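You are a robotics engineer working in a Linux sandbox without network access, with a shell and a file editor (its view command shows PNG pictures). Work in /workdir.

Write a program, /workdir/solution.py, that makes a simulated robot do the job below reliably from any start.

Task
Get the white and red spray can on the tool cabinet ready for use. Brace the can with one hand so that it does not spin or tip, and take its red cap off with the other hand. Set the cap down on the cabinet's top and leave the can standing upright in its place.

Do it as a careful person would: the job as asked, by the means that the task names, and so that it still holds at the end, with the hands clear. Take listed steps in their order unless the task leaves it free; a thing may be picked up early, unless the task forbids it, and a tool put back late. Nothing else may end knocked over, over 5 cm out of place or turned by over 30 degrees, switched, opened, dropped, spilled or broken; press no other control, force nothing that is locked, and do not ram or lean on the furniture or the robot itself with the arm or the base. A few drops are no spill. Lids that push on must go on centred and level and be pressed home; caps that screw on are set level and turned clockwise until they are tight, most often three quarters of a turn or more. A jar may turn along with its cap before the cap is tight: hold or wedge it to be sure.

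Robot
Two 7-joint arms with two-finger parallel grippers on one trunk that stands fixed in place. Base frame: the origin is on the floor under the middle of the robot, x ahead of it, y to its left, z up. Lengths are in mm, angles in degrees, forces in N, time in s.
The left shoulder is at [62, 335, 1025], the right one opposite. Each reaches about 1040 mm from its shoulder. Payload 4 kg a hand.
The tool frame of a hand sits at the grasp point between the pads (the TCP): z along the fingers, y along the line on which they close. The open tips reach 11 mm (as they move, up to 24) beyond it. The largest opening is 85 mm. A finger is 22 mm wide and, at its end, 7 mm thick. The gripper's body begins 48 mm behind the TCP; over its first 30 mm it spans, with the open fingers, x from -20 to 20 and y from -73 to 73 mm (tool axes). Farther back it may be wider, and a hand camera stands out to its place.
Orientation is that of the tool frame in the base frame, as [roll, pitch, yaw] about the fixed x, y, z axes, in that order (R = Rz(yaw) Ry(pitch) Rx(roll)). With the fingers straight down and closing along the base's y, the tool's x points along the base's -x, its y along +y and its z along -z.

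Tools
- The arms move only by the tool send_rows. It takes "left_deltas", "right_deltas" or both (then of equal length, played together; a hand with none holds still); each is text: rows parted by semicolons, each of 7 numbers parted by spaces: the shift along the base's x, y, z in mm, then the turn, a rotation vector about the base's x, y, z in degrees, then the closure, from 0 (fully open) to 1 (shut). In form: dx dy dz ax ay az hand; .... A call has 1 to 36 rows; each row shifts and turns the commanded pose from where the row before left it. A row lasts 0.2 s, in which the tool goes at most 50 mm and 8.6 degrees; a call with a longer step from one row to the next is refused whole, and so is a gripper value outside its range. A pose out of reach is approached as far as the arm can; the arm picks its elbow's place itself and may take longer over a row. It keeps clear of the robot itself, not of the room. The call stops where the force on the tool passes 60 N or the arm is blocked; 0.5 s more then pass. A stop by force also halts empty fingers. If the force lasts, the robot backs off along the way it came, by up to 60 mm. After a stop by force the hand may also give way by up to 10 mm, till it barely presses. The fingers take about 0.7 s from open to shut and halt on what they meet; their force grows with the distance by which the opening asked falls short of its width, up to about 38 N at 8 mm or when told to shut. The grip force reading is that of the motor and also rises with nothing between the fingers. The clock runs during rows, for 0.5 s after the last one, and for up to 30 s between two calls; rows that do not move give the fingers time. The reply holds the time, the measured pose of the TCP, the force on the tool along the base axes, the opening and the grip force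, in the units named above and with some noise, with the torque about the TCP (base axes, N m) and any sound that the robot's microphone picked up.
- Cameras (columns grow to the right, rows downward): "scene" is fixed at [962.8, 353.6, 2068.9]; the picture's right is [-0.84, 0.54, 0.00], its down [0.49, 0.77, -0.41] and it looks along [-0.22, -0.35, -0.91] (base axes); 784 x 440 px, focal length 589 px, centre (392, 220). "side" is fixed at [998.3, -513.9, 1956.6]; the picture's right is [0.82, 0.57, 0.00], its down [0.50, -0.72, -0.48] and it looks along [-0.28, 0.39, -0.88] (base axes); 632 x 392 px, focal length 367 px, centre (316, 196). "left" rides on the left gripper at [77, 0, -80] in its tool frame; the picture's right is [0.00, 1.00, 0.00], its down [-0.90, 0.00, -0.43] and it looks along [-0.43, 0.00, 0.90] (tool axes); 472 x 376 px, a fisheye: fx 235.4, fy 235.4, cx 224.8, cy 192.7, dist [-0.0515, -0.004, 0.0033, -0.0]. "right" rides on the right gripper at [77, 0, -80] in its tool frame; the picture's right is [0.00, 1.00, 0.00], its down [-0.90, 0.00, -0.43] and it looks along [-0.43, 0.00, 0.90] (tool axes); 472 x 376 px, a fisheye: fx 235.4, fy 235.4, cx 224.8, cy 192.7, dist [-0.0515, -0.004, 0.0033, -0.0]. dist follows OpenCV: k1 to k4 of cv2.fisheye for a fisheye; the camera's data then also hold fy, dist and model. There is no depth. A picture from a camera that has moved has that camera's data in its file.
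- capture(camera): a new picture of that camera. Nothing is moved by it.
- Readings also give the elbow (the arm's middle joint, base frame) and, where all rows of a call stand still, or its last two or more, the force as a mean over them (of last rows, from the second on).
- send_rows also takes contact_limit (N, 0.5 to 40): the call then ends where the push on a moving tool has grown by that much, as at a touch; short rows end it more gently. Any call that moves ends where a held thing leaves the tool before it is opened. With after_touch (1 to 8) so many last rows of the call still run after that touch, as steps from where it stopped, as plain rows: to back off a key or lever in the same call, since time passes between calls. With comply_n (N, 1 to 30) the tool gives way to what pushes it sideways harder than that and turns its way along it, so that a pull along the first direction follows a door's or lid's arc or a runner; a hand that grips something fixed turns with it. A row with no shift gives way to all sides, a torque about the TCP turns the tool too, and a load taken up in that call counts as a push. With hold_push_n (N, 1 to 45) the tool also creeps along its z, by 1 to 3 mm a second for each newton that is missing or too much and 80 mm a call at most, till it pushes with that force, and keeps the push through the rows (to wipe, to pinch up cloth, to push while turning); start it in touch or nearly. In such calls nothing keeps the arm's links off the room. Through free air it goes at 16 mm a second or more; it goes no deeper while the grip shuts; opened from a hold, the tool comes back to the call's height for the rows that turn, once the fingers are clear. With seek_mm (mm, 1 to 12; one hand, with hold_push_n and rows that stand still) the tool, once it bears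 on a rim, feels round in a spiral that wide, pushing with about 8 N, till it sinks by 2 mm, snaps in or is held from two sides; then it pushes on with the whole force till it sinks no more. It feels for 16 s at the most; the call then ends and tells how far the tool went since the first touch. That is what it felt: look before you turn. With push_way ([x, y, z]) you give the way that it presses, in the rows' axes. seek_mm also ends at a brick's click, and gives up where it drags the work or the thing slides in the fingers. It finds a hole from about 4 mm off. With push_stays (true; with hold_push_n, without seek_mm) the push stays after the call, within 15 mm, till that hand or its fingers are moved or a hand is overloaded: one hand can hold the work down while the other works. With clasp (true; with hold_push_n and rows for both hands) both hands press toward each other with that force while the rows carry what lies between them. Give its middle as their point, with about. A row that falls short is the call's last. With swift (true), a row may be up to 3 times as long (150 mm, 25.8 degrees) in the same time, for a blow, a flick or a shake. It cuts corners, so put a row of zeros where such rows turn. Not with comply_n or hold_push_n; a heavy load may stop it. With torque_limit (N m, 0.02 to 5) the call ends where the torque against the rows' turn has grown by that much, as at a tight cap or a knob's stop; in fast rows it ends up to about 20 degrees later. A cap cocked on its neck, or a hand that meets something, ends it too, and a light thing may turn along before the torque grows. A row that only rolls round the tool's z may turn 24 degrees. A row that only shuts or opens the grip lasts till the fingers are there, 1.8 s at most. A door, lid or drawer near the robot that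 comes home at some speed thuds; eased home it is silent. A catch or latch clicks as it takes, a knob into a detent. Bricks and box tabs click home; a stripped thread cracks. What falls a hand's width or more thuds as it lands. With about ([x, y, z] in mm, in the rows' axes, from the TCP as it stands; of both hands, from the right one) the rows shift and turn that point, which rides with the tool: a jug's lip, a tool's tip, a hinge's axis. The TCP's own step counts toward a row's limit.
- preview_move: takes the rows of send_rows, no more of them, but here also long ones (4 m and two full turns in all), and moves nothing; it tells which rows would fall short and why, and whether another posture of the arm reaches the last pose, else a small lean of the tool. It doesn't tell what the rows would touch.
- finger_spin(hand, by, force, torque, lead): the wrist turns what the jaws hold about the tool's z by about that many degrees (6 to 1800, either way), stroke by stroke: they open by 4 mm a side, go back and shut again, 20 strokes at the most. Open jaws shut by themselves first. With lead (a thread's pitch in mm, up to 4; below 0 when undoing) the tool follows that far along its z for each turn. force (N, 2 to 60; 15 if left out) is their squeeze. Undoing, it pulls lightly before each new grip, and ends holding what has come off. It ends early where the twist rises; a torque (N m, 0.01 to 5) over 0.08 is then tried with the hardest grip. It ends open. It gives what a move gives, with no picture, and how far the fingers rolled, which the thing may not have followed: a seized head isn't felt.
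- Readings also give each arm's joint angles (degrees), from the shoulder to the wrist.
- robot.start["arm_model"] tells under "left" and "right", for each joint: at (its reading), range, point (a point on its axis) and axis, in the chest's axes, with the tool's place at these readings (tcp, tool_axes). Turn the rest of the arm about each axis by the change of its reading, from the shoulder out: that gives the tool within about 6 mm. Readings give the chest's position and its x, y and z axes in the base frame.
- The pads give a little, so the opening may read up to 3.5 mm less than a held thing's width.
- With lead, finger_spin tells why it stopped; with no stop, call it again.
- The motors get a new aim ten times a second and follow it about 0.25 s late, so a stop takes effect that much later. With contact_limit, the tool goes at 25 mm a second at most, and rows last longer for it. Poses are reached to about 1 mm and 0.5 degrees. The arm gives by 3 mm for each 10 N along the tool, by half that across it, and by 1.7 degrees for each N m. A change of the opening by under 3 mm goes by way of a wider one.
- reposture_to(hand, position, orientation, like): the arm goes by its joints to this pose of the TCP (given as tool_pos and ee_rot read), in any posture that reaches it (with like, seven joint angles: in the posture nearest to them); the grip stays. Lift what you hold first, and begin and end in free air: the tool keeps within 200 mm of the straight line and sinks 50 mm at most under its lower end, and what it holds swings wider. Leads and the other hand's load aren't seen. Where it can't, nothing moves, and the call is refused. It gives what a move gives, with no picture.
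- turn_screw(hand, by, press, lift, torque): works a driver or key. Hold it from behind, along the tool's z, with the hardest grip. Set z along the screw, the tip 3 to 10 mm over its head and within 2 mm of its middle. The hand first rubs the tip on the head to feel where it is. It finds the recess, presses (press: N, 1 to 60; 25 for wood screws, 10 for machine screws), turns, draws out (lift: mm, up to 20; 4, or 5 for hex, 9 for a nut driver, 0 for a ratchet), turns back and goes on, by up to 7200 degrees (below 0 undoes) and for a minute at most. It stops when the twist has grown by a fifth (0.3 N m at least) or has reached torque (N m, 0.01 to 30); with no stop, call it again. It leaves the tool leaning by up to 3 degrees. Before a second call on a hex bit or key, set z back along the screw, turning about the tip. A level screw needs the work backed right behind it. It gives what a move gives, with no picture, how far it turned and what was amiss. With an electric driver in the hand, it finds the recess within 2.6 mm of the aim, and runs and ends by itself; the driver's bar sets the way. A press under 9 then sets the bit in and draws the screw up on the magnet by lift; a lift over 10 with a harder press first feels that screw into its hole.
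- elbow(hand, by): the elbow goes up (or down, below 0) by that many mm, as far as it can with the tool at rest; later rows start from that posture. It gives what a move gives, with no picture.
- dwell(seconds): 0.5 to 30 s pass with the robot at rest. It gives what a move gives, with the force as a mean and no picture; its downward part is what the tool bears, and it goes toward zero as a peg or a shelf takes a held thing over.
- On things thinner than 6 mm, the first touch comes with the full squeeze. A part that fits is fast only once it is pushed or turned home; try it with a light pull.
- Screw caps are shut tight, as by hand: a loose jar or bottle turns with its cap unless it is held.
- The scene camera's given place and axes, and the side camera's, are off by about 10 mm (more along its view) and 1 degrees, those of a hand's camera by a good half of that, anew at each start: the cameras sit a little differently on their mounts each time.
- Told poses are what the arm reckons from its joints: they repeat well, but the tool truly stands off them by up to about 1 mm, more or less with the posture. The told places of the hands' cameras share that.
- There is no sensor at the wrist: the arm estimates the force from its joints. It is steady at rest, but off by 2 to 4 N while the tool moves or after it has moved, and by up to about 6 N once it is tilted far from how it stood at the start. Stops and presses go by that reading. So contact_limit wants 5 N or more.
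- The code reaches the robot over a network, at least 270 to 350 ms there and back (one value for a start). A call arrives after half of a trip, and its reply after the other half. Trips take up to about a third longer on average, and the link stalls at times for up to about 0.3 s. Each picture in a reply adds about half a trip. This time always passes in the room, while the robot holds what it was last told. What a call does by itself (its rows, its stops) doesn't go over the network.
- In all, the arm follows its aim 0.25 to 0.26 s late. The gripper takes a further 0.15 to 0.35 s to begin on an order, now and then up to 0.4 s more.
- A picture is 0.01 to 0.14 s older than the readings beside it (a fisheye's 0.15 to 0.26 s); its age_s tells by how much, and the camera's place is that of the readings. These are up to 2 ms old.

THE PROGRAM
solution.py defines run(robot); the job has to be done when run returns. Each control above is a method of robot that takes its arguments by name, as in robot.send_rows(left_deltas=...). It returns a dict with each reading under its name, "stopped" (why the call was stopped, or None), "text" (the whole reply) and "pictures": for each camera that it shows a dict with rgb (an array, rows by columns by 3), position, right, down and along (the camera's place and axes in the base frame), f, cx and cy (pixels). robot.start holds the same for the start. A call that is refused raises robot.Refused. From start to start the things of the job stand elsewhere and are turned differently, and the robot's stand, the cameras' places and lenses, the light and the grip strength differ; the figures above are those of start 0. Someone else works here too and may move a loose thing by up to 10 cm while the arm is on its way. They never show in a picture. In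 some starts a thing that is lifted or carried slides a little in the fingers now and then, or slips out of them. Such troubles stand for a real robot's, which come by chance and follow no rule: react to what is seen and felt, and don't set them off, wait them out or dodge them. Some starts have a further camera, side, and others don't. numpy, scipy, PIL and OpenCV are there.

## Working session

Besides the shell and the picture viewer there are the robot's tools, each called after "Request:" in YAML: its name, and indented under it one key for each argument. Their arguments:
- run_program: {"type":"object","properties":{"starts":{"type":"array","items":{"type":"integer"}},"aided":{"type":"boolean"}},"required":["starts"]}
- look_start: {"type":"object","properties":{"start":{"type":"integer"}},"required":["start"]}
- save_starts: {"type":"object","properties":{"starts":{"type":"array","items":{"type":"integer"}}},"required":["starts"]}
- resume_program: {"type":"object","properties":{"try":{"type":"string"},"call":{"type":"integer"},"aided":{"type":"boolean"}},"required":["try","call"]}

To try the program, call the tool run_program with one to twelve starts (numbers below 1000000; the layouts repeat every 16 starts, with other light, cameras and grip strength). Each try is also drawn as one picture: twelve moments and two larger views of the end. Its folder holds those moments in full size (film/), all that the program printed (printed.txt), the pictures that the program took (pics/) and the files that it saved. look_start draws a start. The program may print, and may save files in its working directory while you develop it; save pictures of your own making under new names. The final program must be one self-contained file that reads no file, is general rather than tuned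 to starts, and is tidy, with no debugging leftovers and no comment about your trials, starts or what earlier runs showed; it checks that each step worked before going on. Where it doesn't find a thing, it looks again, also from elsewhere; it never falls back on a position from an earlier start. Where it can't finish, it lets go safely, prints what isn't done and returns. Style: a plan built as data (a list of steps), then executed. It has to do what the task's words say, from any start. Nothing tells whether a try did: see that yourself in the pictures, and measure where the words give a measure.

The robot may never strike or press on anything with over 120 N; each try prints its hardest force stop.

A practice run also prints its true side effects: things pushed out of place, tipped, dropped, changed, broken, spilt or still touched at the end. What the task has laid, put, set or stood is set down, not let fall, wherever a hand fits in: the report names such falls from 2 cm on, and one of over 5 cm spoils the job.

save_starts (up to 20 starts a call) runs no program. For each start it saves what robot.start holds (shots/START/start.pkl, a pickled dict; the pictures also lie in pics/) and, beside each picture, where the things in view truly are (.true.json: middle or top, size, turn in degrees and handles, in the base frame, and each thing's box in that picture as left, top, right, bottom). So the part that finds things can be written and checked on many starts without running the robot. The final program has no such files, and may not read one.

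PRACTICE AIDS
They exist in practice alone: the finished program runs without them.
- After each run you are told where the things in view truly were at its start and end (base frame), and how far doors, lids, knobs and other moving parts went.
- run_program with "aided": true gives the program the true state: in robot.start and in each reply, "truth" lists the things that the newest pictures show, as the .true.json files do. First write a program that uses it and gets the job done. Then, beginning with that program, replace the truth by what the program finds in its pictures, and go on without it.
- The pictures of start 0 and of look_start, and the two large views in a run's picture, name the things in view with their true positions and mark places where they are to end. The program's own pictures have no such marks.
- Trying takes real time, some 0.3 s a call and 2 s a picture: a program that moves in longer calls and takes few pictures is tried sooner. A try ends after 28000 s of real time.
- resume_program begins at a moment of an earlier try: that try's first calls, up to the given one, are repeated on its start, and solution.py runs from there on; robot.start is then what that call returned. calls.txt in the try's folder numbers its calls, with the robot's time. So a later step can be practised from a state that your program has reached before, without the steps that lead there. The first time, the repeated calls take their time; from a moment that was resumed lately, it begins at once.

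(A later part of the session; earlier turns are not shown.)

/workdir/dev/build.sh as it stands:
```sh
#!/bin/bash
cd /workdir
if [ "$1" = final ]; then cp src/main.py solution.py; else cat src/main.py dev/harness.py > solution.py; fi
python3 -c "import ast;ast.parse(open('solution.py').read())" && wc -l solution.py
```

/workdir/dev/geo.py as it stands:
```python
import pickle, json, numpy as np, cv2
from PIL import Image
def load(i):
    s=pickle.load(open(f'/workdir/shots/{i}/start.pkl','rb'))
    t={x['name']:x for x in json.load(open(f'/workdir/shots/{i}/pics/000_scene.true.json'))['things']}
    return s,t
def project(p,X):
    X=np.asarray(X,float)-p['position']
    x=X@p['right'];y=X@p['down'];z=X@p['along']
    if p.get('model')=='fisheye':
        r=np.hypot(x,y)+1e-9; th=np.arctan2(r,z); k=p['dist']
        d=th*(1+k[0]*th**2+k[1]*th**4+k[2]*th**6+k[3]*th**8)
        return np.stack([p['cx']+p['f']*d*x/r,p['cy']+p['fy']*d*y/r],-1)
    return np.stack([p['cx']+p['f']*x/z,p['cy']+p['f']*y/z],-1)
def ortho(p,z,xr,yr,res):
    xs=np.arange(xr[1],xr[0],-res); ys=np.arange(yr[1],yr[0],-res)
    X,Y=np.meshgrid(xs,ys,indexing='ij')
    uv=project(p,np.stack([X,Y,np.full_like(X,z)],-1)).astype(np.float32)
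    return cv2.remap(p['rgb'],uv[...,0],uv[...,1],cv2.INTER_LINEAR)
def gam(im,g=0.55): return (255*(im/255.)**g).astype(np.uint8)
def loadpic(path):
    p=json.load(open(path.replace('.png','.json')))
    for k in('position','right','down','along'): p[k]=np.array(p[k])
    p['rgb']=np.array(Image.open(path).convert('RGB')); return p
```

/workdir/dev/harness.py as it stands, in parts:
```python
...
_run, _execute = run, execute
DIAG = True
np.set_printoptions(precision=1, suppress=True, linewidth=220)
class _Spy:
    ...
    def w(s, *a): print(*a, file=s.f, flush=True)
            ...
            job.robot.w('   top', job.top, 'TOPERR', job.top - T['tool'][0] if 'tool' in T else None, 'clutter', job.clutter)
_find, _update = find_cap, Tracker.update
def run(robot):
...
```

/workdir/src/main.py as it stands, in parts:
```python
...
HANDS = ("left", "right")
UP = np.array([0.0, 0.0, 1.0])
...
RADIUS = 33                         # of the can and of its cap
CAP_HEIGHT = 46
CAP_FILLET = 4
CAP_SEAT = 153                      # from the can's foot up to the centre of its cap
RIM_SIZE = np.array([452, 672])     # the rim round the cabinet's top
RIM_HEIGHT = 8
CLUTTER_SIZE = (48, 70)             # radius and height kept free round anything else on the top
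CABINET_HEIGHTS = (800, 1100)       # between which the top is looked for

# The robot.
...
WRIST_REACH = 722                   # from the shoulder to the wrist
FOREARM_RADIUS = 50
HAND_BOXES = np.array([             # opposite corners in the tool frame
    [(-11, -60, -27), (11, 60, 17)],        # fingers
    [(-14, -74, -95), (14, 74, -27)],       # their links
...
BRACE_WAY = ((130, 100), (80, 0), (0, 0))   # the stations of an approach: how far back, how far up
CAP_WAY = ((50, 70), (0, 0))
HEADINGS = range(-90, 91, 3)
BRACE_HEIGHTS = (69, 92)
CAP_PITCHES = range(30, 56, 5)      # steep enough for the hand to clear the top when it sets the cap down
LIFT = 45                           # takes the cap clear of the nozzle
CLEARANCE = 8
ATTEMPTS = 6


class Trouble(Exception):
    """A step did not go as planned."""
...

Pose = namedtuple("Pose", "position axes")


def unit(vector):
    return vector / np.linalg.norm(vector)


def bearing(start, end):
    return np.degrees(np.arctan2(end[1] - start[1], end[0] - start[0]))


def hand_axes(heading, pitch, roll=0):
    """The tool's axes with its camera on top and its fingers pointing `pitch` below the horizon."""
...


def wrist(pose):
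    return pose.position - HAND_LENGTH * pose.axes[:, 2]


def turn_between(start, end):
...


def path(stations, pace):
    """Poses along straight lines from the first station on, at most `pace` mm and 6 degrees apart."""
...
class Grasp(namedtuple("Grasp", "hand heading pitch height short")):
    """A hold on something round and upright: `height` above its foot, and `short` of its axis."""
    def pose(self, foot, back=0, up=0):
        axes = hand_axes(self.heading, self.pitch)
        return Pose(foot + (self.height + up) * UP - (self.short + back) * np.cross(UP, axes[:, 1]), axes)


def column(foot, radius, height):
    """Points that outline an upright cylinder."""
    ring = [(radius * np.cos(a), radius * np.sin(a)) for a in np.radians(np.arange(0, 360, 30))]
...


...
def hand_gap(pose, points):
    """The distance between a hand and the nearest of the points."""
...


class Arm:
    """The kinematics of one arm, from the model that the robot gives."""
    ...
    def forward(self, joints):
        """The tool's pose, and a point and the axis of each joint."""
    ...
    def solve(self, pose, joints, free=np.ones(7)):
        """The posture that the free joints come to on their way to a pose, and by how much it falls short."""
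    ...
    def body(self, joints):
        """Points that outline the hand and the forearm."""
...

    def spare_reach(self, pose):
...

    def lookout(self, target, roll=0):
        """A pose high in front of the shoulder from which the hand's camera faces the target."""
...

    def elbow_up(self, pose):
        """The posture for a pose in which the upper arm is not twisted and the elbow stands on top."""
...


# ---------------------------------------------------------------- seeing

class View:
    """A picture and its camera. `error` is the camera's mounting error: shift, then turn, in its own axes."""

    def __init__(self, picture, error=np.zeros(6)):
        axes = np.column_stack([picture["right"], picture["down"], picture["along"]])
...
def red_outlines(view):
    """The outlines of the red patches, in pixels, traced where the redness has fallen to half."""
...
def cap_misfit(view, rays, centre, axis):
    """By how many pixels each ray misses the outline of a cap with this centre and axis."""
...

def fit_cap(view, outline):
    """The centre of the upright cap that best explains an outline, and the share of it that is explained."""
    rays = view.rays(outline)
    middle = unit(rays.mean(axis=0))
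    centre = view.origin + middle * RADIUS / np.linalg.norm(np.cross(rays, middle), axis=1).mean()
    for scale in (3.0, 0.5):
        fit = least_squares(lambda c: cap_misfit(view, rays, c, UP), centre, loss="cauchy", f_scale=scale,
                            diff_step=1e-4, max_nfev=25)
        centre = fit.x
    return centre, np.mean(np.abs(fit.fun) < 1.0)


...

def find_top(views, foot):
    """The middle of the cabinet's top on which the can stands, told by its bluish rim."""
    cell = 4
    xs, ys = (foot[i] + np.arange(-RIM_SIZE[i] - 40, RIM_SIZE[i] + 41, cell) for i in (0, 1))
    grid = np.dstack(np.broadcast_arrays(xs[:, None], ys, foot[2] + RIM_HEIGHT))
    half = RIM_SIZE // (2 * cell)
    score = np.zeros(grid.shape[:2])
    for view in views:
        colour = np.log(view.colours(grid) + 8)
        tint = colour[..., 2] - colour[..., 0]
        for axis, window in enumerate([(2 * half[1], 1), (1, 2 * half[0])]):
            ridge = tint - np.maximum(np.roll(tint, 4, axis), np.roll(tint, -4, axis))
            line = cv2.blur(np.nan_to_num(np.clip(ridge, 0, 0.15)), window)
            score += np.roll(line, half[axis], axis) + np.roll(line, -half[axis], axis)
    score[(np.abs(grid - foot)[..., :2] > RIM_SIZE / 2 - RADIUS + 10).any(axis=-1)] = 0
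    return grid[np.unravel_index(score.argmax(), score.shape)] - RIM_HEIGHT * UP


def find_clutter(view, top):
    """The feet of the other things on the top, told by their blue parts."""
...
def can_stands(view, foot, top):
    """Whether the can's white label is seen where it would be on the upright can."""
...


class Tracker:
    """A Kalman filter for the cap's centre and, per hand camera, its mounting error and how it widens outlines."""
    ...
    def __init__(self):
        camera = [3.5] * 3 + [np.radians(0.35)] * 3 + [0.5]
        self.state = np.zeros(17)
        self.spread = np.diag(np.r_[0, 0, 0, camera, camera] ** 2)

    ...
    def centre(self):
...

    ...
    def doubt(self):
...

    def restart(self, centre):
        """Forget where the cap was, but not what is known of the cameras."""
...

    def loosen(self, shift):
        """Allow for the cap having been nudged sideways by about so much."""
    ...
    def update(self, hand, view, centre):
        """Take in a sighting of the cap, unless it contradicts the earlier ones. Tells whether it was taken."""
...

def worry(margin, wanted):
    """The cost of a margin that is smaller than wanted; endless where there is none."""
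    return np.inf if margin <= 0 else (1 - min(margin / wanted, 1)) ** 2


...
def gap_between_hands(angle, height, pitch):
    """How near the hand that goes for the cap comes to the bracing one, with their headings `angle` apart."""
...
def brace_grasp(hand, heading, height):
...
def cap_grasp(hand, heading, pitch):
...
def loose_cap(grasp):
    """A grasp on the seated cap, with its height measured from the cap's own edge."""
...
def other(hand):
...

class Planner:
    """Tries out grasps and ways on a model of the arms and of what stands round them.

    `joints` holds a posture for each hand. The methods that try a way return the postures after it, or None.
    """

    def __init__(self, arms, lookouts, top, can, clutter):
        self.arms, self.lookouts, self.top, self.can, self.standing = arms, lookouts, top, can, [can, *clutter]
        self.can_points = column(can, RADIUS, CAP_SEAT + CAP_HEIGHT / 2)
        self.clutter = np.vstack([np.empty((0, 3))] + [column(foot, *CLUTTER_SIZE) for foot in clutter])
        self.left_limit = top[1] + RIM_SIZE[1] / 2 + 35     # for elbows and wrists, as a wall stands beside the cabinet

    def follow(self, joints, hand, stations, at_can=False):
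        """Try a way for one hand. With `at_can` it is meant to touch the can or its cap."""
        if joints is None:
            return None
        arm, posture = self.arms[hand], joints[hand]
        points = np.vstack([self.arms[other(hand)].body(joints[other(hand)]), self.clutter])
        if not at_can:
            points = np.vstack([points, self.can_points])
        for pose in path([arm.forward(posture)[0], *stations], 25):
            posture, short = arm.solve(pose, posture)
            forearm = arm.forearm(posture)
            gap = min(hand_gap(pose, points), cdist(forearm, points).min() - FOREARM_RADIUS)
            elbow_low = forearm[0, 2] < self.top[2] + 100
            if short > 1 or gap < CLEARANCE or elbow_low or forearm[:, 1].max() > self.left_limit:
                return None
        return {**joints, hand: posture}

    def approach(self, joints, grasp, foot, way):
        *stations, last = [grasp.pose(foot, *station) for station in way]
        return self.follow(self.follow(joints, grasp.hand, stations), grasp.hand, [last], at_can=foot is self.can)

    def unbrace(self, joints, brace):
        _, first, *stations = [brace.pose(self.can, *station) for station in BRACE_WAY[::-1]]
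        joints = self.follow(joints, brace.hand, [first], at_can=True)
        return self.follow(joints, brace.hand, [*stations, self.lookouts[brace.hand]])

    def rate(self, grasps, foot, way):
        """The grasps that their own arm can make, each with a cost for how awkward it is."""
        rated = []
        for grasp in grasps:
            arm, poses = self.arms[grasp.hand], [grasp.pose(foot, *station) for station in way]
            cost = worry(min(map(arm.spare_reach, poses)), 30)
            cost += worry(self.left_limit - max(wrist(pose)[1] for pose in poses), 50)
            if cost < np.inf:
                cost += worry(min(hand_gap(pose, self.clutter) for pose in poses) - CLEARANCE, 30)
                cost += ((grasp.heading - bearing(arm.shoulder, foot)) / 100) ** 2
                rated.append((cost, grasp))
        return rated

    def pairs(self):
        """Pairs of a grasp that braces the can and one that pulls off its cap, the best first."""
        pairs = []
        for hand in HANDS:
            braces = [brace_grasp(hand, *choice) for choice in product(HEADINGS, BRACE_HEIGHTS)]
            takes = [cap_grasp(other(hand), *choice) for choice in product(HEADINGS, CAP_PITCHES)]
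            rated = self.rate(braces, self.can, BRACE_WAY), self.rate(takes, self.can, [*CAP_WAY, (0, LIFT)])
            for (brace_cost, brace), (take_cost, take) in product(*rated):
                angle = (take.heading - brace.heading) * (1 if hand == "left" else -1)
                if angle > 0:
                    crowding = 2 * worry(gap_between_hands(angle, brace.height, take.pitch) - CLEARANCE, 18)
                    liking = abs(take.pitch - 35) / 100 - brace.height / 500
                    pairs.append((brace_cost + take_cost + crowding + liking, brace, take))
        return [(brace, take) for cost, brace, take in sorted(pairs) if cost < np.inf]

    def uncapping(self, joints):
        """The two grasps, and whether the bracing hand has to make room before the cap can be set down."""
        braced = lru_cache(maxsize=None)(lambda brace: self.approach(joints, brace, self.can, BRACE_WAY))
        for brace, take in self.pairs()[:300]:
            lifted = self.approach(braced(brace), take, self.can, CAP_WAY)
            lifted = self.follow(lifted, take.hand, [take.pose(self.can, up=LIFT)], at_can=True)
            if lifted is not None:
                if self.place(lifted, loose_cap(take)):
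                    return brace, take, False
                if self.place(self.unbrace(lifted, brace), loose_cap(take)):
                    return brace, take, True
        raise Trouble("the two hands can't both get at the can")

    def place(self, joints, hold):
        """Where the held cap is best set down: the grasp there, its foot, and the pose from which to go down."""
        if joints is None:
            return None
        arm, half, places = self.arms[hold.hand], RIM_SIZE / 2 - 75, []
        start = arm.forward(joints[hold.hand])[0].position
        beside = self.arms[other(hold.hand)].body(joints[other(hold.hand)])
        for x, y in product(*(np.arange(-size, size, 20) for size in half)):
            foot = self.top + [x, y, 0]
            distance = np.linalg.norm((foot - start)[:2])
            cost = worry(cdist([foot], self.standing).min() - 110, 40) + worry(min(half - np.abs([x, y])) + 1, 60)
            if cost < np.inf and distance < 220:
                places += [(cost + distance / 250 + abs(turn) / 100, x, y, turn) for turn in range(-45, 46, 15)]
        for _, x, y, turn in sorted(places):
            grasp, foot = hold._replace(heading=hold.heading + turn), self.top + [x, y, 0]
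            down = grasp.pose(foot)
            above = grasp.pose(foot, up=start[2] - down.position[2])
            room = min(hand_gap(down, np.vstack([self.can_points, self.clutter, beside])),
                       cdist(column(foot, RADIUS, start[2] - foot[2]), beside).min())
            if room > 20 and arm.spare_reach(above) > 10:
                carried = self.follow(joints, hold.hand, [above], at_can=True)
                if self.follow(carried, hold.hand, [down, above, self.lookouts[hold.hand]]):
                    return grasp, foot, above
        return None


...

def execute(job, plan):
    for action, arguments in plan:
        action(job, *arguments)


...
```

View /tmp/o.png

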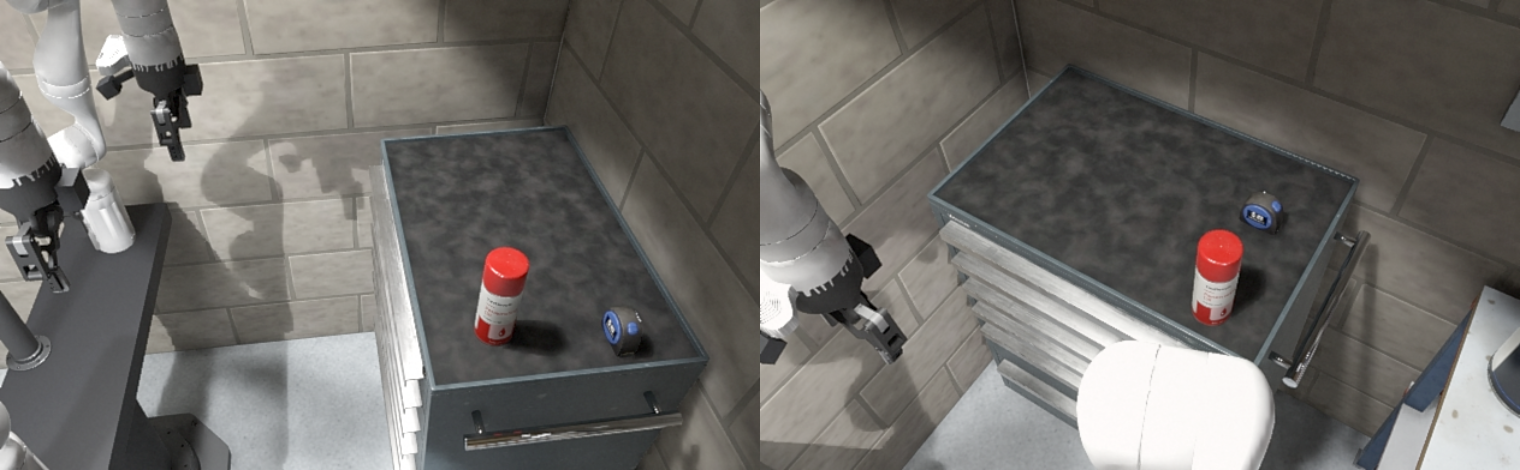

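```bash
cd /workdir && cp src/main.py old/main_v1.py && python3 - <<'EOF'
p='src/main.py'; s=open(p).read()
def rep(a,b,cnt=1):
    global s
    assert s.count(a)>=1,(a,)
    s=s.replace(a,b)
rep('''CAP_SEAT = 153                      # from the can's foot up to the centre of its cap
''','''CAP_SEAT = 153                      # from the can's foot up to the centre of its cap
BARE, CAPPED = 162, 176             # the can's height without and with the cap
''')
rep('''CABINET_HEIGHTS = (800, 1100)       # between which the top is looked for
''','''SEARCH_HEIGHTS = (800, 1250)        # between which the cap is looked for
''')
rep('''FOREARM_RADIUS = 50
''','''FOREARM_RADIUS = 50
OPENING = 85
''')
rep('''CAP_WAY = ((50, 70), (0, 0))
''','''CAP_WAY = ((50, 70), (0, 0))
PICK_WAY = ((50, 170), *CAP_WAY)
''')
rep('''CLEARANCE = 8
ATTEMPTS = 6
''','''SQUEEZE = 11                        # by how much the opening asked falls short of the width of what is held
CLEARANCE = 8
ROUNDS = 10
''')
rep('camera = [3.5] * 3 + [np.radians(0.35)] * 3 + [0.5]','camera = [4.5, 4.5, 6] + [np.radians(0.4)] * 3 + [0.5]')
a=s.index('def fit_cap('); b=s.index('def find_top(')
s=s[:a]+'''def fit_cap(view, outline, heading=None):
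    """The cap that best explains an outline: upright, or else lying with its axis near the heading."""
    def axis(values):
        return UP if heading is None else np.array([np.cos(values[3] / RADIUS), np.sin(values[3] / RADIUS), 0])

    rays = view.rays(outline)
    middle = unit(rays.mean(axis=0))
    values = view.origin + middle * RADIUS / np.linalg.norm(np.cross(rays, middle), axis=1).mean()
    if heading is not None:
        values = np.r_[values, RADIUS * np.radians(heading)]
    for scale in (3.0, 0.5):
        fit = least_squares(lambda v: cap_misfit(view, rays, v[:3], axis(v)), values, loss="cauchy", f_scale=scale,
                            diff_step=1e-4, max_nfev=25)
        values = fit.x
    tolerance = max(1.0, 0.5 * view.focal[0] / np.linalg.norm(values[:3] - view.origin))
    return Sighting(values[:3], axis(values), np.mean(np.abs(fit.fun) < tolerance))


def find_cap(view, lowest, highest, may_lie=False):
    """The best sighting of the cap in front of the robot and between two heights, or None."""
    headings = (None, 45, 135, 225, 315) if may_lie else (None,)
    fits = [fit_cap(view, outline, heading) for outline in red_outlines(view) for heading in headings]
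    fits = [fit for fit in fits if fit.share > 0.6 and lowest < fit.centre[2] < highest
            and fit.centre[0] > 400 and np.linalg.norm(fit.centre[:2]) < 1400]
    return max(fits, key=lambda fit: fit.share + 0.1 * fit.axis[2], default=None)


'''+s[b:]
rep('''# ---------------------------------------------------------------- seeing

''','''# ---------------------------------------------------------------- seeing

Sighting = namedtuple("Sighting", "centre axis share")     # of the cap; share: how much of the outline it explains


''')
a=s.index('class Planner:')
s=s[:a]+'''class Planner:
    """Tries out grasps and ways on a model of the arms and of what stands round them.

    `joints` holds a posture for each hand. The methods that try a way return the postures after it, or None.
    """

    def __init__(self, arms, lookouts, top, can, clutter):
        self.arms, self.lookouts, self.top, self.can, self.others = arms, lookouts, top, can, clutter
        self.clutter = np.vstack([np.empty((0, 3))] + [column(foot, *CLUTTER_SIZE) for foot in clutter])
        self.left_limit = top[1] + RIM_SIZE[1] / 2 + 35     # for elbows and wrists, as a wall stands beside the cabinet

    def margin(self, foot):
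        """How far a place lies inside the top's rim."""
        return min(RIM_SIZE / 2 - np.abs(foot - self.top)[:2])

    def obstacles(self, joints, hand, can_height):
        can = [column(self.can, RADIUS, can_height)] if can_height else []
        return np.vstack([self.arms[other(hand)].body(joints[other(hand)]), self.clutter, *can])

    def follow(self, joints, hand, stations, can_height, hold=None):
        """Try a way past a can of this height (0 where it is to be touched), perhaps with something in the hand."""
        if joints is None:
            return None
        arm, posture, points = self.arms[hand], joints[hand], self.obstacles(joints, hand, can_height)
        for pose in path([arm.forward(posture)[0], *stations], 25):
            posture, short = arm.solve(pose, posture)
            forearm = arm.forearm(posture)
            gap = min(hand_gap(pose, points), cdist(forearm, points).min() - FOREARM_RADIUS)
            if hold:
                abreast = points[points[:, 2] > pose.position[2] - hold.height - CLEARANCE]
                gap = min(gap, cdist(abreast[:, :2], [pose.position[:2]]).min() - RADIUS)
            elbow_low = forearm[0, 2] < self.top[2] + 100
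            if short > 1 or gap < CLEARANCE or elbow_low or forearm[:, 1].max() > self.left_limit:
                return None
        return {**joints, hand: posture}

    def approach(self, joints, grasp, way):
        """Try a way to the can or to the cap on it."""
        *stations, last = grasp.stations(self.can, way)
        return self.follow(self.follow(joints, grasp.hand, stations, CAPPED), grasp.hand, [last], 0)

    def unbrace(self, joints, brace):
        _, first, *stations = brace.stations(self.can, BRACE_WAY[::-1])
        joints = self.follow(joints, brace.hand, [first], 0)
        return self.follow(joints, brace.hand, [*stations, self.lookouts[brace.hand]], CAPPED)

    def rate(self, grasps, foot, way):
        """The grasps that their own arm can make, each with a cost for how awkward it is, the best first."""
        rated = []
        for grasp in grasps:
            arm, poses = self.arms[grasp.hand], grasp.stations(foot, way)
            cost = worry(min(map(arm.spare_reach, poses)), 30)
            cost += worry(self.left_limit - max(wrist(pose)[1] for pose in poses), 50)
            if cost < np.inf:
                cost += worry(min(hand_gap(pose, self.clutter) for pose in poses) - CLEARANCE, 30)
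            if cost < np.inf:
                rated.append((cost + ((grasp.heading - bearing(arm.shoulder, foot)) / 100) ** 2, grasp))
        return sorted(rated)

    def braces(self, hand, foot):
        return self.rate([brace_grasp(hand, *choice) for choice in product(HEADINGS, BRACE_HEIGHTS)], foot, BRACE_WAY)

    def pairs(self, foot):
        """Pairs of a grasp that braces a can and one that pulls off its cap, with their costs, the best first."""
        pairs = []
        for hand in HANDS:
            takes = [cap_grasp(other(hand), *choice) for choice in product(HEADINGS, CAP_PITCHES)]
            takes = self.rate(takes, foot, [*CAP_WAY, (0, LIFT)])
            for (brace_cost, brace), (take_cost, take) in product(self.braces(hand, foot), takes):
                angle = (take.heading - brace.heading) * (1 if hand == "left" else -1)
                if angle > 0:
                    crowding = 2 * worry(gap_between_hands(angle, brace.height, take.pitch) - CLEARANCE, 18)
                    liking = abs(take.pitch - 35) / 100 + (max(BRACE_HEIGHTS) - brace.height) / 500
                    pairs.append((brace_cost + take_cost + crowding + liking, brace, take))
        return sorted(pair for pair in pairs if pair[0] < np.inf)

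    def uncapping(self, joints):
        """The two grasps, and whether the bracing hand should make room before the cap is set down; or None."""
        braced = lru_cache(maxsize=None)(lambda brace: self.approach(joints, brace, BRACE_WAY))
        for _, brace, take in self.pairs(self.can)[:200]:
            gripped = self.approach(braced(brace), take, CAP_WAY)
            lifted = self.follow(gripped, take.hand, [take.pose(self.can, up=LIFT)], 0)
            beside, instead = (self.place(state, loose_cap(take)) for state in (lifted, self.unbrace(lifted, brace)))
            if beside or instead:
                return brace, take, not beside or (bool(instead) and instead.cost + 0.25 < beside.cost)
        return None

    def place(self, joints, hold):
        """Where the held cap is best set down: near by, well inside the rim and away from other things; or None."""
        if joints is None:
            return None
        hand, arm, places = hold.hand, self.arms[hold.hand], []
        start, points = arm.forward(joints[hand])[0].position, self.obstacles(joints, hand, BARE)
        for shift in product(range(-220, 221, 20), repeat=2):
            foot = np.r_[start[:2] + shift, self.top[2]]
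            cost = 2 * worry(self.margin(foot) - 60, 120) + worry(cdist([foot], [self.can, *self.others]).min() - 110, 40)
            places += [Place(cost + np.hypot(*shift) / 250 + abs(turn) / 100, hold._replace(heading=hold.heading + turn), foot)
                       for turn in range(-45, 46, 15) if cost < np.inf]
        for place in sorted(places, key=lambda place: place.cost):
            down, high = place.grasp.stations(place.foot, [(0, 0), (0, CAPPED)])
            if arm.spare_reach(high) > 10 and hand_gap(down, points) > 20:
                carried = self.follow(joints, hand, [place.above(start[2]), down], BARE, hold)
                if self.follow(carried, hand, [high, self.lookouts[hand]], BARE):
                    return place
        return None

    def picking(self, joints, foot, axis):
        """A grasp for the cap where it stands or lies on the top, or None. A lying cap is taken end on."""
        lying = axis[2] < 0.5
        grasps = [Grasp(*choice, height=RADIUS + 3 if lying else CAP_HEIGHT / 2 + 5, short=0)
                  for choice in product(HANDS, HEADINGS, CAP_PITCHES[1:])]
        grasps = [grasp for grasp in grasps if abs(grasp.pose(foot).axes[:, 1] @ axis) < 0.1]
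        for _, grasp in self.rate(grasps, foot, PICK_WAY):
            fingertips = grasp.pose(foot).position + np.outer([-55, 55], grasp.pose(foot).axes[:, 1])
            if min(map(self.margin, fingertips)) > 15 and self.follow(joints, grasp.hand, grasp.stations(foot, PICK_WAY), BARE):
                return grasp
        return None

    def shifting(self, joints, destination):
        """A grasp with which one hand can take the can to the destination without turning it, or None."""
        after = Planner(self.arms, self.lookouts, self.top, destination, self.others)
        for _, grasp in sorted(self.braces("left", self.can) + self.braces("right", self.can)):
            gripped = self.approach(joints, grasp, BRACE_WAY)
            if after.unbrace(self.follow(gripped, grasp.hand, [grasp.pose(destination)], 0, grasp), grasp):
                return grasp
        return None

    def nearer_places(self):
        """Places for a can that is hard to get at, where both hands can work on it easily, the nearest first."""
        for distance, heading in product((60, 100, 140, 180), (180, -155, 155, -130, 130)):
            foot = self.can + distance * hand_axes(heading, 0)[:, 2]
            if self.margin(foot) > 70 and any(cost < 1.5 for cost, _, _ in self.pairs(foot)):
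                yield foot


# ---------------------------------------------------------------- acting

class Job:
    """What is known of the things, and the actions from which the plans are built."""

    def __init__(self, robot):
        self.robot, self.readings = robot, robot.start
        self.arms = {hand: Arm(robot.start, hand) for hand in HANDS}
        self.closure = dict.fromkeys(HANDS, 0)
        self.aims = {}                                  # the commanded poses, as far as they are known
        self.lookouts = {}
        self.trails = {hand: [] for hand in HANDS}      # the way back to each hand's lookout, its end first
        self.tracker = Tracker()
        self.pictures, self.sightings = [], []          # of the latest survey
        self.top = self.can = None                      # the middle of the cabinet's top; the can's foot
        self.home = None                                # where the can belongs, while it stands elsewhere
        self.clutter = []
        self.hold = None                                # the grasp on the loose cap
        self.spot = None                                # where the cap is to go
        self.cap_on_can = True
        self.cap_set_down = False
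        self.done = False

    def pose(self, hand):
        axes = Rotation.from_euler("xyz", self.readings[f"{hand}_ee_rot"], degrees=True).as_matrix()
        return Pose(np.array(self.readings[f"{hand}_tool_pos"]), axes)

    def joints(self):
        return {hand: np.array(self.readings[f"{hand}_joint angles"]) for hand in HANDS}

    def planner(self, *kept_free):
        return Planner(self.arms, self.lookouts, self.top, self.can, [*self.clutter, *kept_free])

    def cap_foot(self):
        return np.r_[self.tracker.centre[:2], self.top[2]]

    def picture(self, camera):
        return self.robot.capture(camera=camera)["pictures"][camera]

    def view(self, hand):
        return self.tracker.view(hand, self.picture(hand))

    # Moving.

    def send(self, hand, stations=(), pace=35, **options):
        """Move a hand through the stations and let it settle. Returns why it was stopped, if it was."""
        poses = [self.aims.pop(hand, None) or self.pose(hand)]
        poses += path([*poses, *stations], pace)
        poses += poses[-1:] * 2
        rows = [" ".join(f"{value:.3f}" for value in (*b.position - a.position, *turn_between(a, b), self.closure[hand]))
                for a, b in zip(poses, poses[1:])]
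        for first in range(0, len(rows), 36):
            self.readings = self.robot.send_rows(**{f"{hand}_deltas": "; ".join(rows[first:first + 36])}, **options)
            if self.readings["stopped"]:
                break
        else:
            self.aims[hand] = poses[-1]
        if self.hold and self.hold.hand == hand and not self.grips(hand):
            self.hold = None
            raise Trouble("the cap has slipped out of the fingers")
        return self.readings["stopped"]

    def move(self, hand, stations, **options):
        stopped = self.send(hand, stations, **options)
        if stopped or np.linalg.norm(self.pose(hand).position - stations[-1].position) > 7:
            raise Trouble(f"the {hand} hand did not arrive ({stopped or 'it fell short'})")

    def touch_down(self, hand, height):
        """Go gently down until the load is borne, at about this height of the hand.

        A touch higher up may be noise in the force: it counts only when it comes again at once.
        """
        start = self.pose(hand)
        goal = start._replace(position=np.r_[start.position[:2], height])
        if start.position[2] > height + 30:
            self.send(hand, [goal.raised(15)], pace=5, contact_limit=8)
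        for _ in range(5):
            before = self.pose(hand).position[2]
            touched = self.send(hand, [goal.raised(-12)], pace=1.5, contact_limit=6)
            after = self.pose(hand).position[2]
            if after < height + 4 or (touched and before - after < 2):
                break
        return after - height

    def withdraw(self, hand):
        """Go back to the lookout, the first stretch slowly."""
        trail = self.trails[hand]
        for count, pace in ((1, 15), (len(trail), 35)):
            if trail:
                self.move(hand, trail[::-1][:count], pace=pace)
                del trail[-count:]

    def grips(self, hand):
        return abs(self.readings[f"{hand}_grip_width"] - 2 * RADIUS + 2) < 5

    def close(self, hand):
        self.closure[hand] = 1 - (2 * RADIUS - SQUEEZE) / OPENING
        self.send(hand)
        self.tracker.loosen(2)
        if not self.grips(hand):
            self.send(hand)
        if not self.grips(hand):
            raise Trouble(f"the {hand} hand has no proper hold")

    def open(self, hand):
        self.closure[hand] = 0
        for _ in range(3):
            if self.readings[f"{hand}_grip_width"] > OPENING - 3:
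                return
            self.send(hand)
        raise Trouble(f"the {hand} hand does not open")

    # Looking.

    def rough_target(self, turn):
        """Where to aim the hand cameras: at the cap as a fixed camera sees it, or else ahead, left or right."""
        for camera in ("scene", "side"):
            if camera in self.robot.start["pictures"]:
                sighting = find_cap(View(self.picture(camera)), *SEARCH_HEIGHTS, may_lie=not self.cap_on_can)
                if sighting:
                    return sighting.centre
        return np.array([850, (0, 300, -300)[turn % 3], 1000])

    def man_lookout(self, hand, target):
        arm = self.arms[hand]
        pose = self.lookouts[hand] = arm.lookout(target)
        orientation = Rotation.from_matrix(pose.axes).as_euler("xyz", degrees=True)
        try:
            self.readings = self.robot.reposture_to(hand=hand, position=pose.position.tolist(),
                                                    orientation=orientation.tolist(), like=arm.elbow_up(pose).tolist())
            self.aims.pop(hand, None)
        except self.robot.Refused:
            self.move(hand, [pose])
        self.pictures, self.sightings = [], []

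    def sight(self, hand, target, roll):
        """Take a picture with the hand rolled. Different rolls show the camera's mounting error."""
        self.move(hand, [self.arms[hand].lookout(target, roll)])
        view = self.view(hand)
        self.pictures.append((hand, view.picture))
        sighting = find_cap(view, *SEARCH_HEIGHTS, may_lie=not self.cap_on_can)
        if sighting:
            if not (self.sightings and self.tracker.update(hand, view, sighting.centre)):
                self.sightings = []
                self.tracker.restart(sighting.centre)
                self.tracker.update(hand, view, sighting.centre)
            self.sightings.append(sighting)

    def draw_map(self):
        if len(self.sightings) < 2 or self.tracker.doubt() > 3.5:
            raise Trouble("the cap is not seen well enough")
        views = [self.tracker.view(*shot) for shot in self.pictures]
        self.cap_on_can = self.top is None or self.tracker.centre[2] > self.top[2] + CAP_SEAT - CAP_HEIGHT
        if self.cap_on_can:
            self.can = self.tracker.centre - CAP_SEAT * UP
        if self.top is None:
            self.top = find_top(views, self.can)
        self.clutter = [foot for view in views[2::3] for foot in find_clutter(view, self.top)]

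    def watch(self, hand):
        """Make sure that the cap is still where it was, by this hand's camera or else by the other's."""
        height = self.tracker.centre[2]
        for camera in (hand, other(hand)):
            view = self.view(camera)
            sighting = find_cap(view, height - 30, height + 30, may_lie=not self.cap_on_can)
            if sighting and self.tracker.update(camera, view, sighting.centre):
                if self.cap_on_can:
                    self.can = self.tracker.centre - CAP_SEAT * UP
                return
        raise Trouble("the cap is no longer seen where it was")

    def check_hold(self, hand):
        """See whether the cap has slid down in the fingers, and lift it by as much."""
        pose = self.pose(hand)
        height = pose.position[2] - self.hold.height + CAP_HEIGHT / 2
        sighting = find_cap(self.view(hand), height - 30, height + 10)
        slide = height - sighting.centre[2] if sighting else 0
        if slide > 5:
            self.hold = self.hold._replace(height=self.hold.height + slide)
            self.send(hand, [pose.raised(slide)], pace=10)
        elif not self.grips(hand):
            self.send(hand)

    def inspect(self):
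        """Check that the cap rests on the top and that the can stands. That ends the job if the can is at home."""
        views = [self.view(hand) for hand in HANDS]
        caps = [find_cap(view, self.top[2] - 20, self.top[2] + 70, may_lie=True) for view in views]
        if not any(cap and self.planner().margin(cap.centre) > 0 for cap in caps):
            raise Trouble("the cap is not seen on the cabinet's top")
        if not any(can_stands(view, self.can, self.top) for view in views):
            raise Trouble("the can is not seen standing in its place")
        self.done = self.home is None

    # Handling.

    def reach(self, grasp, station, of_can=True):
        """Go to a station of the approach. The last stretch is made slowly and ends at a touch."""
        self.trails[grasp.hand].append(self.pose(grasp.hand))
        care = {} if any(station) else {"pace": 5, "contact_limit": 12}
        self.move(grasp.hand, [grasp.pose(self.can if of_can else self.cap_foot(), *station)], **care)

    def pull(self, grasp):
        """Draw the cap straight up off the can, which must stay in the bracing hand."""
        self.cap_on_can = self.cap_set_down = False
        self.move(grasp.hand, [grasp.pose(self.can, up=LIFT)], pace=3)
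        if not self.grips(grasp.hand):
            raise Trouble("the cap has slipped out of the fingers")
        self.hold = loose_cap(grasp)
        self.trails[grasp.hand] = [self.lookouts[grasp.hand]]
        if not self.grips(other(grasp.hand)):
            raise Trouble("the bracing hand has lost the can")

    def lift(self, grasp):
        self.hold = grasp
        self.move(grasp.hand, [grasp.pose(self.cap_foot(), up=25)], pace=10)

    def carry(self, hand):
        """Choose a free spot and take the cap over it."""
        way_home = [] if self.home is None else np.linspace(self.can, self.home, 4)[1:]
        place = self.planner(*way_home).place(self.joints(), self.hold)
        if place is None:
            raise Trouble("there is no free place for the cap")
        self.trails[hand] = [self.lookouts[hand], self.pose(hand)._replace(
            position=np.r_[self.pose(hand).position[:2], self.top[2] + CAPPED + self.hold.height])]
        self.hold, self.spot = place.grasp, place.foot
        self.move(hand, [place.above(self.pose(hand).position[2])], pace=20)
        self.trails[hand][-1] = self.hold.pose(self.spot, up=CAPPED)

    def lower(self, hand):
        """Set the cap on its spot. From where empty fingers could meet a fallen cap, it feels its way."""
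        down = self.hold.pose(self.spot)
        if self.pose(hand).position[2] > down.position[2] + 90:
            self.move(hand, [down.raised(70)], pace=20)
        if self.touch_down(hand, down.position[2]) > 20:
            self.clutter.append(self.spot)
            self.send(hand, self.trails[hand][-1:], pace=15)
            raise Trouble("something is in the way of the cap")
        self.hold, self.cap_set_down = None, True

    def put_off(self, hand):
        """Set the cap on whatever is below it."""
        self.touch_down(hand, self.top[2] + self.hold.height)
        self.hold = None

    def shift(self, grasp, destination):
        """Take the can to another place, just off the top. It is at home again after the second time."""
        self.home = self.can if self.home is None else self.home
        try:
            self.move(grasp.hand, [grasp.pose(foot, up=4) for foot in (self.can, destination)], pace=10)
            self.touch_down(grasp.hand, grasp.pose(destination).position[2])
        finally:
            self.can = self.can + (self.pose(grasp.hand).position - grasp.pose(self.can).position) * [1, 1, 0]
            self.trails[grasp.hand][1:] = grasp.stations(self.can, BRACE_WAY[:-1])
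        if np.linalg.norm(self.can - self.home) < 10:
            self.home = None

    def left_undone(self):
        tasks = [("take the cap off", self.cap_on_can), ("set the cap down", not self.cap_set_down),
                 ("put the can back", self.home is not None), ("see that the cap and the can stand as they should", True)]
        return ", ".join(task for task, undone in tasks if undone)


# ---------------------------------------------------------------- the plans

Step = namedtuple("Step", "action arguments")


def step(action, *arguments):
    return Step(action, arguments)


def survey_plan(target):
    return [
        *(step(Job.man_lookout, hand, target) for hand in HANDS),
        *(step(Job.sight, hand, target, roll) for hand in HANDS for roll in (-40, 40, 0)),
        step(Job.draw_map),
    ]


def leaving_plan(hand):
    return [step(Job.open, hand), step(Job.withdraw, hand)]


def bracing_plan(grasp, capped=True):
    """Take hold of the can. As long as it wears its cap, it is looked at again from every station."""
    plan = []
    for station, watcher in zip(BRACE_WAY, (grasp.hand, grasp.hand, other(grasp.hand))):
        plan += [step(Job.reach, grasp, station)] + [step(Job.watch, watcher)] * capped
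    return plan + [step(Job.close, grasp.hand)]


def setting_down_plan(hand):
    return [step(Job.check_hold, hand), step(Job.carry, hand), step(Job.lower, hand), *leaving_plan(hand)]


def uncapping_plan(brace, take, make_room):
    set_down, unbrace = setting_down_plan(take.hand), leaving_plan(brace.hand)
    return [
        *bracing_plan(brace),
        step(Job.reach, take, CAP_WAY[0]),
        step(Job.watch, take.hand),
        step(Job.reach, take, CAP_WAY[1]),
        step(Job.close, take.hand),
        step(Job.pull, take),
        *(unbrace + set_down if make_room else set_down + unbrace),
        step(Job.inspect),
    ]


def picking_up_plan(grasp):
    return [
        step(Job.reach, grasp, PICK_WAY[0], False),
        step(Job.reach, grasp, PICK_WAY[1], False),
        step(Job.watch, grasp.hand),
        step(Job.reach, grasp, PICK_WAY[2], False),
        step(Job.close, grasp.hand),
        step(Job.lift, grasp),
        *setting_down_plan(grasp.hand),
        step(Job.inspect),
    ]


def shifting_plan(grasp, destination, capped):
    return [*bracing_plan(grasp, capped), step(Job.shift, grasp, destination), *leaving_plan(grasp.hand)]


def work_plan(job):
    """The plan for what the survey has shown."""
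    joints, planner = job.joints(), job.planner()
    if job.cap_on_can:
        if grasps := planner.uncapping(joints):
            return uncapping_plan(*grasps)
        for place in planner.nearer_places():
            if grasp := planner.shifting(joints, place):
                return shifting_plan(grasp, place, capped=True)
        raise Trouble("the two hands can't both get at the can")
    if not job.cap_set_down:
        if grasp := planner.picking(joints, job.cap_foot(), max(job.sightings, key=lambda seen: seen.share).axis):
            return picking_up_plan(grasp)
        print("The cap can't be picked up again and stays where it has fallen.")
    if job.home is None:
        return [step(Job.inspect)]
    if grasp := job.planner(job.cap_foot()).shifting(joints, job.home):
        return [*shifting_plan(grasp, job.home, capped=False), step(Job.inspect)]
    raise Trouble("the can can't be taken back to its place")


def recovery_plans(job):
    """Plans that leave both hands empty at their lookouts. Each is chosen when the one before it has ended."""
    if job.hold:
        yield leaving_plan(other(job.hold.hand))
    if job.hold:
        yield setting_down_plan(job.hold.hand)
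    if job.hold:
        yield [step(Job.put_off, job.hold.hand)]
        job.hold = None
    for hand in sorted(HANDS, key=lambda hand: -job.pose(hand).position[2]):
        yield leaving_plan(hand)


def execute(job, plan):
    """Carry out a plan step by step, and tell whether it went through."""
    try:
        for action, arguments in plan():
            action(job, *arguments)
    except (Trouble, job.robot.Refused) as trouble:
        print(f"Trouble: {trouble}.")
        return False
    return True


def run(robot):
    job = Job(robot)
    for turn in range(ROUNDS):
        if not (execute(job, lambda: survey_plan(job.rough_target(turn))) and execute(job, lambda: work_plan(job))):
            for plan in recovery_plans(job):
                execute(job, lambda: plan)
        if job.done or any(job.trails.values()):
            break
    print("Done: the cap rests on the cabinet's top and the can stands in its place." if job.done
          else f"Not done: {job.left_undone()}.")
'''
rep('''Pose = namedtuple("Pose", "position axes")
''','''class Pose(namedtuple("Pose", "position axes")):
    def raised(self, by):
        return Pose(self.position + by * UP, self.axes)
''')
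rep('''        return Pose(foot + (self.height + up) * UP - (self.short + back) * np.cross(UP, axes[:, 1]), axes)
''','''        return Pose(foot + (self.height + up) * UP - (self.short + back) * np.cross(UP, axes[:, 1]), axes)

    def stations(self, foot, way):
        return [self.pose(foot, *station) for station in way]
''')
rep('''def worry(margin, wanted):''','''class Place(namedtuple("Place", "cost grasp foot")):
    """A spot for the cap, and the grasp with which it arrives there."""

    def above(self, height):
        down = self.grasp.pose(self.foot)
        return down.raised(height - down.position[2])


def worry(margin, wanted):''')
open(p,'w').write(s)

p='dev/harness.py'; s=open(p).read()
a=s.index('def execute(job, plan):'); b=s.index('_find, _update')
s=s[:a]+'''def _wrap(action):
    def go(job, *args):
        name = action.__name__; job.robot.w(name, *args)
        HOOK(job, name, args)
        try: action(job, *args)
        except Trouble as e: job.robot.w('TROUBLE', e); raise
        T = job.robot.truth
        if name in ('draw_map', 'watch'):
            job.robot.w('   est', job.tracker.centre, 'doubt %.1f' % job.tracker.doubt(), 'ERR', job.tracker.centre - T['lid'][0] if 'lid' in T else None)
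        if name == 'draw_map':
            job.robot.w('   top', job.top, 'TOPERR', job.top - T['tool'][0] if 'tool' in T else None, 'clutter', job.clutter, 'cams', job.tracker.state[[3, 4, 5, 10, 11, 12]])
        if name == 'check_hold': job.robot.w('   hold', job.hold)
    return go
def HOOK(job, name, args): pass
def execute(job, plan):
    return _execute(job, lambda: [Step(_wrap(a), b) for a, b in plan()])
'''+s[b:]
s=s.replace("DIAG = True\n","")
open(p,'w').write(s)
EOF
cat > dev/t_plan.py <<'EOF'
import sys,time; sys.path.insert(0,'/workdir/dev'); sys.path.insert(0,'/workdir/src')
from geo import load
from main import *
np.set_printoptions(precision=0,suppress=True,linewidth=200)
TAPE={0:(1016,-139),1:(966,-139),2:(963,-150),3:(1066,-95),4:(953,-200),5:(966,34),6:(1022,-200),7:(950,-150),8:(940,-200),9:(958,-150),10:(966,-115),11:(1066,-257),12:(1016,-153),13:(934,-200),14:(966,-32),15:(1150,-200)}
def setup(s,top,can,clutter):
    arms={h:Arm(s,h) for h in HANDS}; L={h:arms[h].lookout(can) for h in HANDS}; J={h:arms[h].elbow_up(L[h]) for h in HANDS}
    return arms,J,Planner(arms,L,top,can,clutter)
def trial(s,top,can,tape,home=None):
    arms,J,P=setup(s,top,can,[tape]); t0=time.time()
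    g=P.uncapping(J)
    if not g:
        if home is not None: return 'NO2','' 
        for place in P.nearer_places():
            if P.shifting(J,place): return trial(s,top,place,tape,can)
        return 'NOGRASP',''
    b,k,room=g; t1=time.time()
    j=P.follow(P.approach(P.approach(J,b,BRACE_WAY),k,CAP_WAY),k.hand,[k.pose(can,up=LIFT)],0)
    txt=f'{b.hand[0]} {b.heading} h{b.height} | {k.heading} p{k.pitch} gap {gap_between_hands(abs(k.heading-b.heading),b.height,k.pitch):.0f} reach {arms[b.hand].spare_reach(b.pose(can)):.0f} {arms[k.hand].spare_reach(k.pose(can,0,LIFT)):.0f} room {room}'
    P2=P if home is None else setup(s,top,can,[tape,*np.linspace(can,home,4)[1:]])[2]
    pl=P2.place(P.unbrace(j,b) if room else j,loose_cap(k)) or P2.place(P.unbrace(j,b),loose_cap(k))
    if not pl: return 'NOPLACE',txt
    if home is not None:
        arms={h:Arm(s,h) for h in HANDS}; L={h:arms[h].lookout(pl.foot) for h in HANDS}; J={h:arms[h].elbow_up(L[h]) for h in HANDS}
        if not Planner(arms,L,top,can,[tape,pl.foot]).shifting(J,home): return 'NOBACK',txt
        return 'shift',txt
    return 'ok',txt+f' spot {(pl.foot-can)[:2]} edge {P.margin(pl.foot):.0f} turn {pl.grasp.heading-k.heading} t {t1-t0:.1f}'
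if __name__=='__main__':
  for i in range(16):
    s,t=load(i); top=np.array(t['tool cabinet top']['top']); can=np.array(t['penetrating oil can']['centre']); can[2]=960
    print(i,can[:2],*trial(s,top,can,np.r_[TAPE[i],960.]))
EOF
python3 dev/t_plan.py; dev/build.sh
```

```text
0 [920.  46.] ok r 57 h69 | -36 p30 gap 17 reach 26 5 room False spot [-40. 140.] edge 170 turn 15 t 0.3
1 [780. 206.] ok r 78 h92 | -27 p35 gap 24 reach 30 138 room True spot [  40. -160.] edge 179 turn 0 t 0.8
2 [857. 112.] ok r 60 h92 | -45 p35 gap 24 reach 60 29 room False spot [ -0. 140.] edge 154 turn 0 t 0.2
3 [913. 202.] ok r 24 h69 | -6 p40 gap 13 reach 26 15 room True spot [ -40. -140.] edge 132 turn 0 t 0.3
4 [767. 255.] ok r 27 h69 | -3 p50 gap 23 reach 107 83 room True spot [  40. -140.] edge 116 turn 0 t 0.3
5 [934. 157.] ok r 15 h69 | -21 p35 gap 8 reach 21 8 room True spot [-120.  -80.] edge 173 turn 0 t 0.3
6 [ 811. -113.] ok l -60 h92 | 45 p35 gap 24 reach 105 70 room True spot [ 40. 160.] edge 110 turn -15 t 0.4
7 [688. 216.] ok r 81 h92 | -24 p35 gap 24 reach 98 218 room False spot [200. -20.] edge 160 turn -15 t 0.3
8 [812.  52.] ok r 57 h92 | -48 p35 gap 24 reach 130 55 room False spot [ 80. 120.] edge 184 turn 15 t 0.3
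9 [ 751. -160.] ok l -63 h92 | 42 p35 gap 24 reach 135 133 room True spot [100. 160.] edge 160 turn -15 t 0.4
10 [805. 280.] ok r 30 h69 | 0 p50 gap 23 reach 67 54 room True spot [  20. -140.] edge 184 turn 0 t 0.3
11 [ 864. -214.] ok l -57 h69 | 42 p35 gap 23 reach 31 33 room True spot [ 40. 160.] edge 163 turn -15 t 0.3
12 [754. -14.] ok r 51 h92 | -54 p35 gap 24 reach 222 79 room False spot [120.  80.] edge 183 turn 15 t 0.3
13 [766. -38.] ok l -54 h92 | 51 p35 gap 24 reach 189 85 room False spot [  20. -140.] edge 138 turn 0 t 0.3
14 [799.  21.] ok r 54 h92 | -51 p35 gap 24 reach 160 55 room False spot [ 40. 140.] edge 195 turn 0 t 0.3
15 [798. 155.] ok r 69 h92 | -36 p35 gap 24 reach 69 106 room False spot [140.  80.] edge 121 turn 15 t 0.3
1003 solution.py
```

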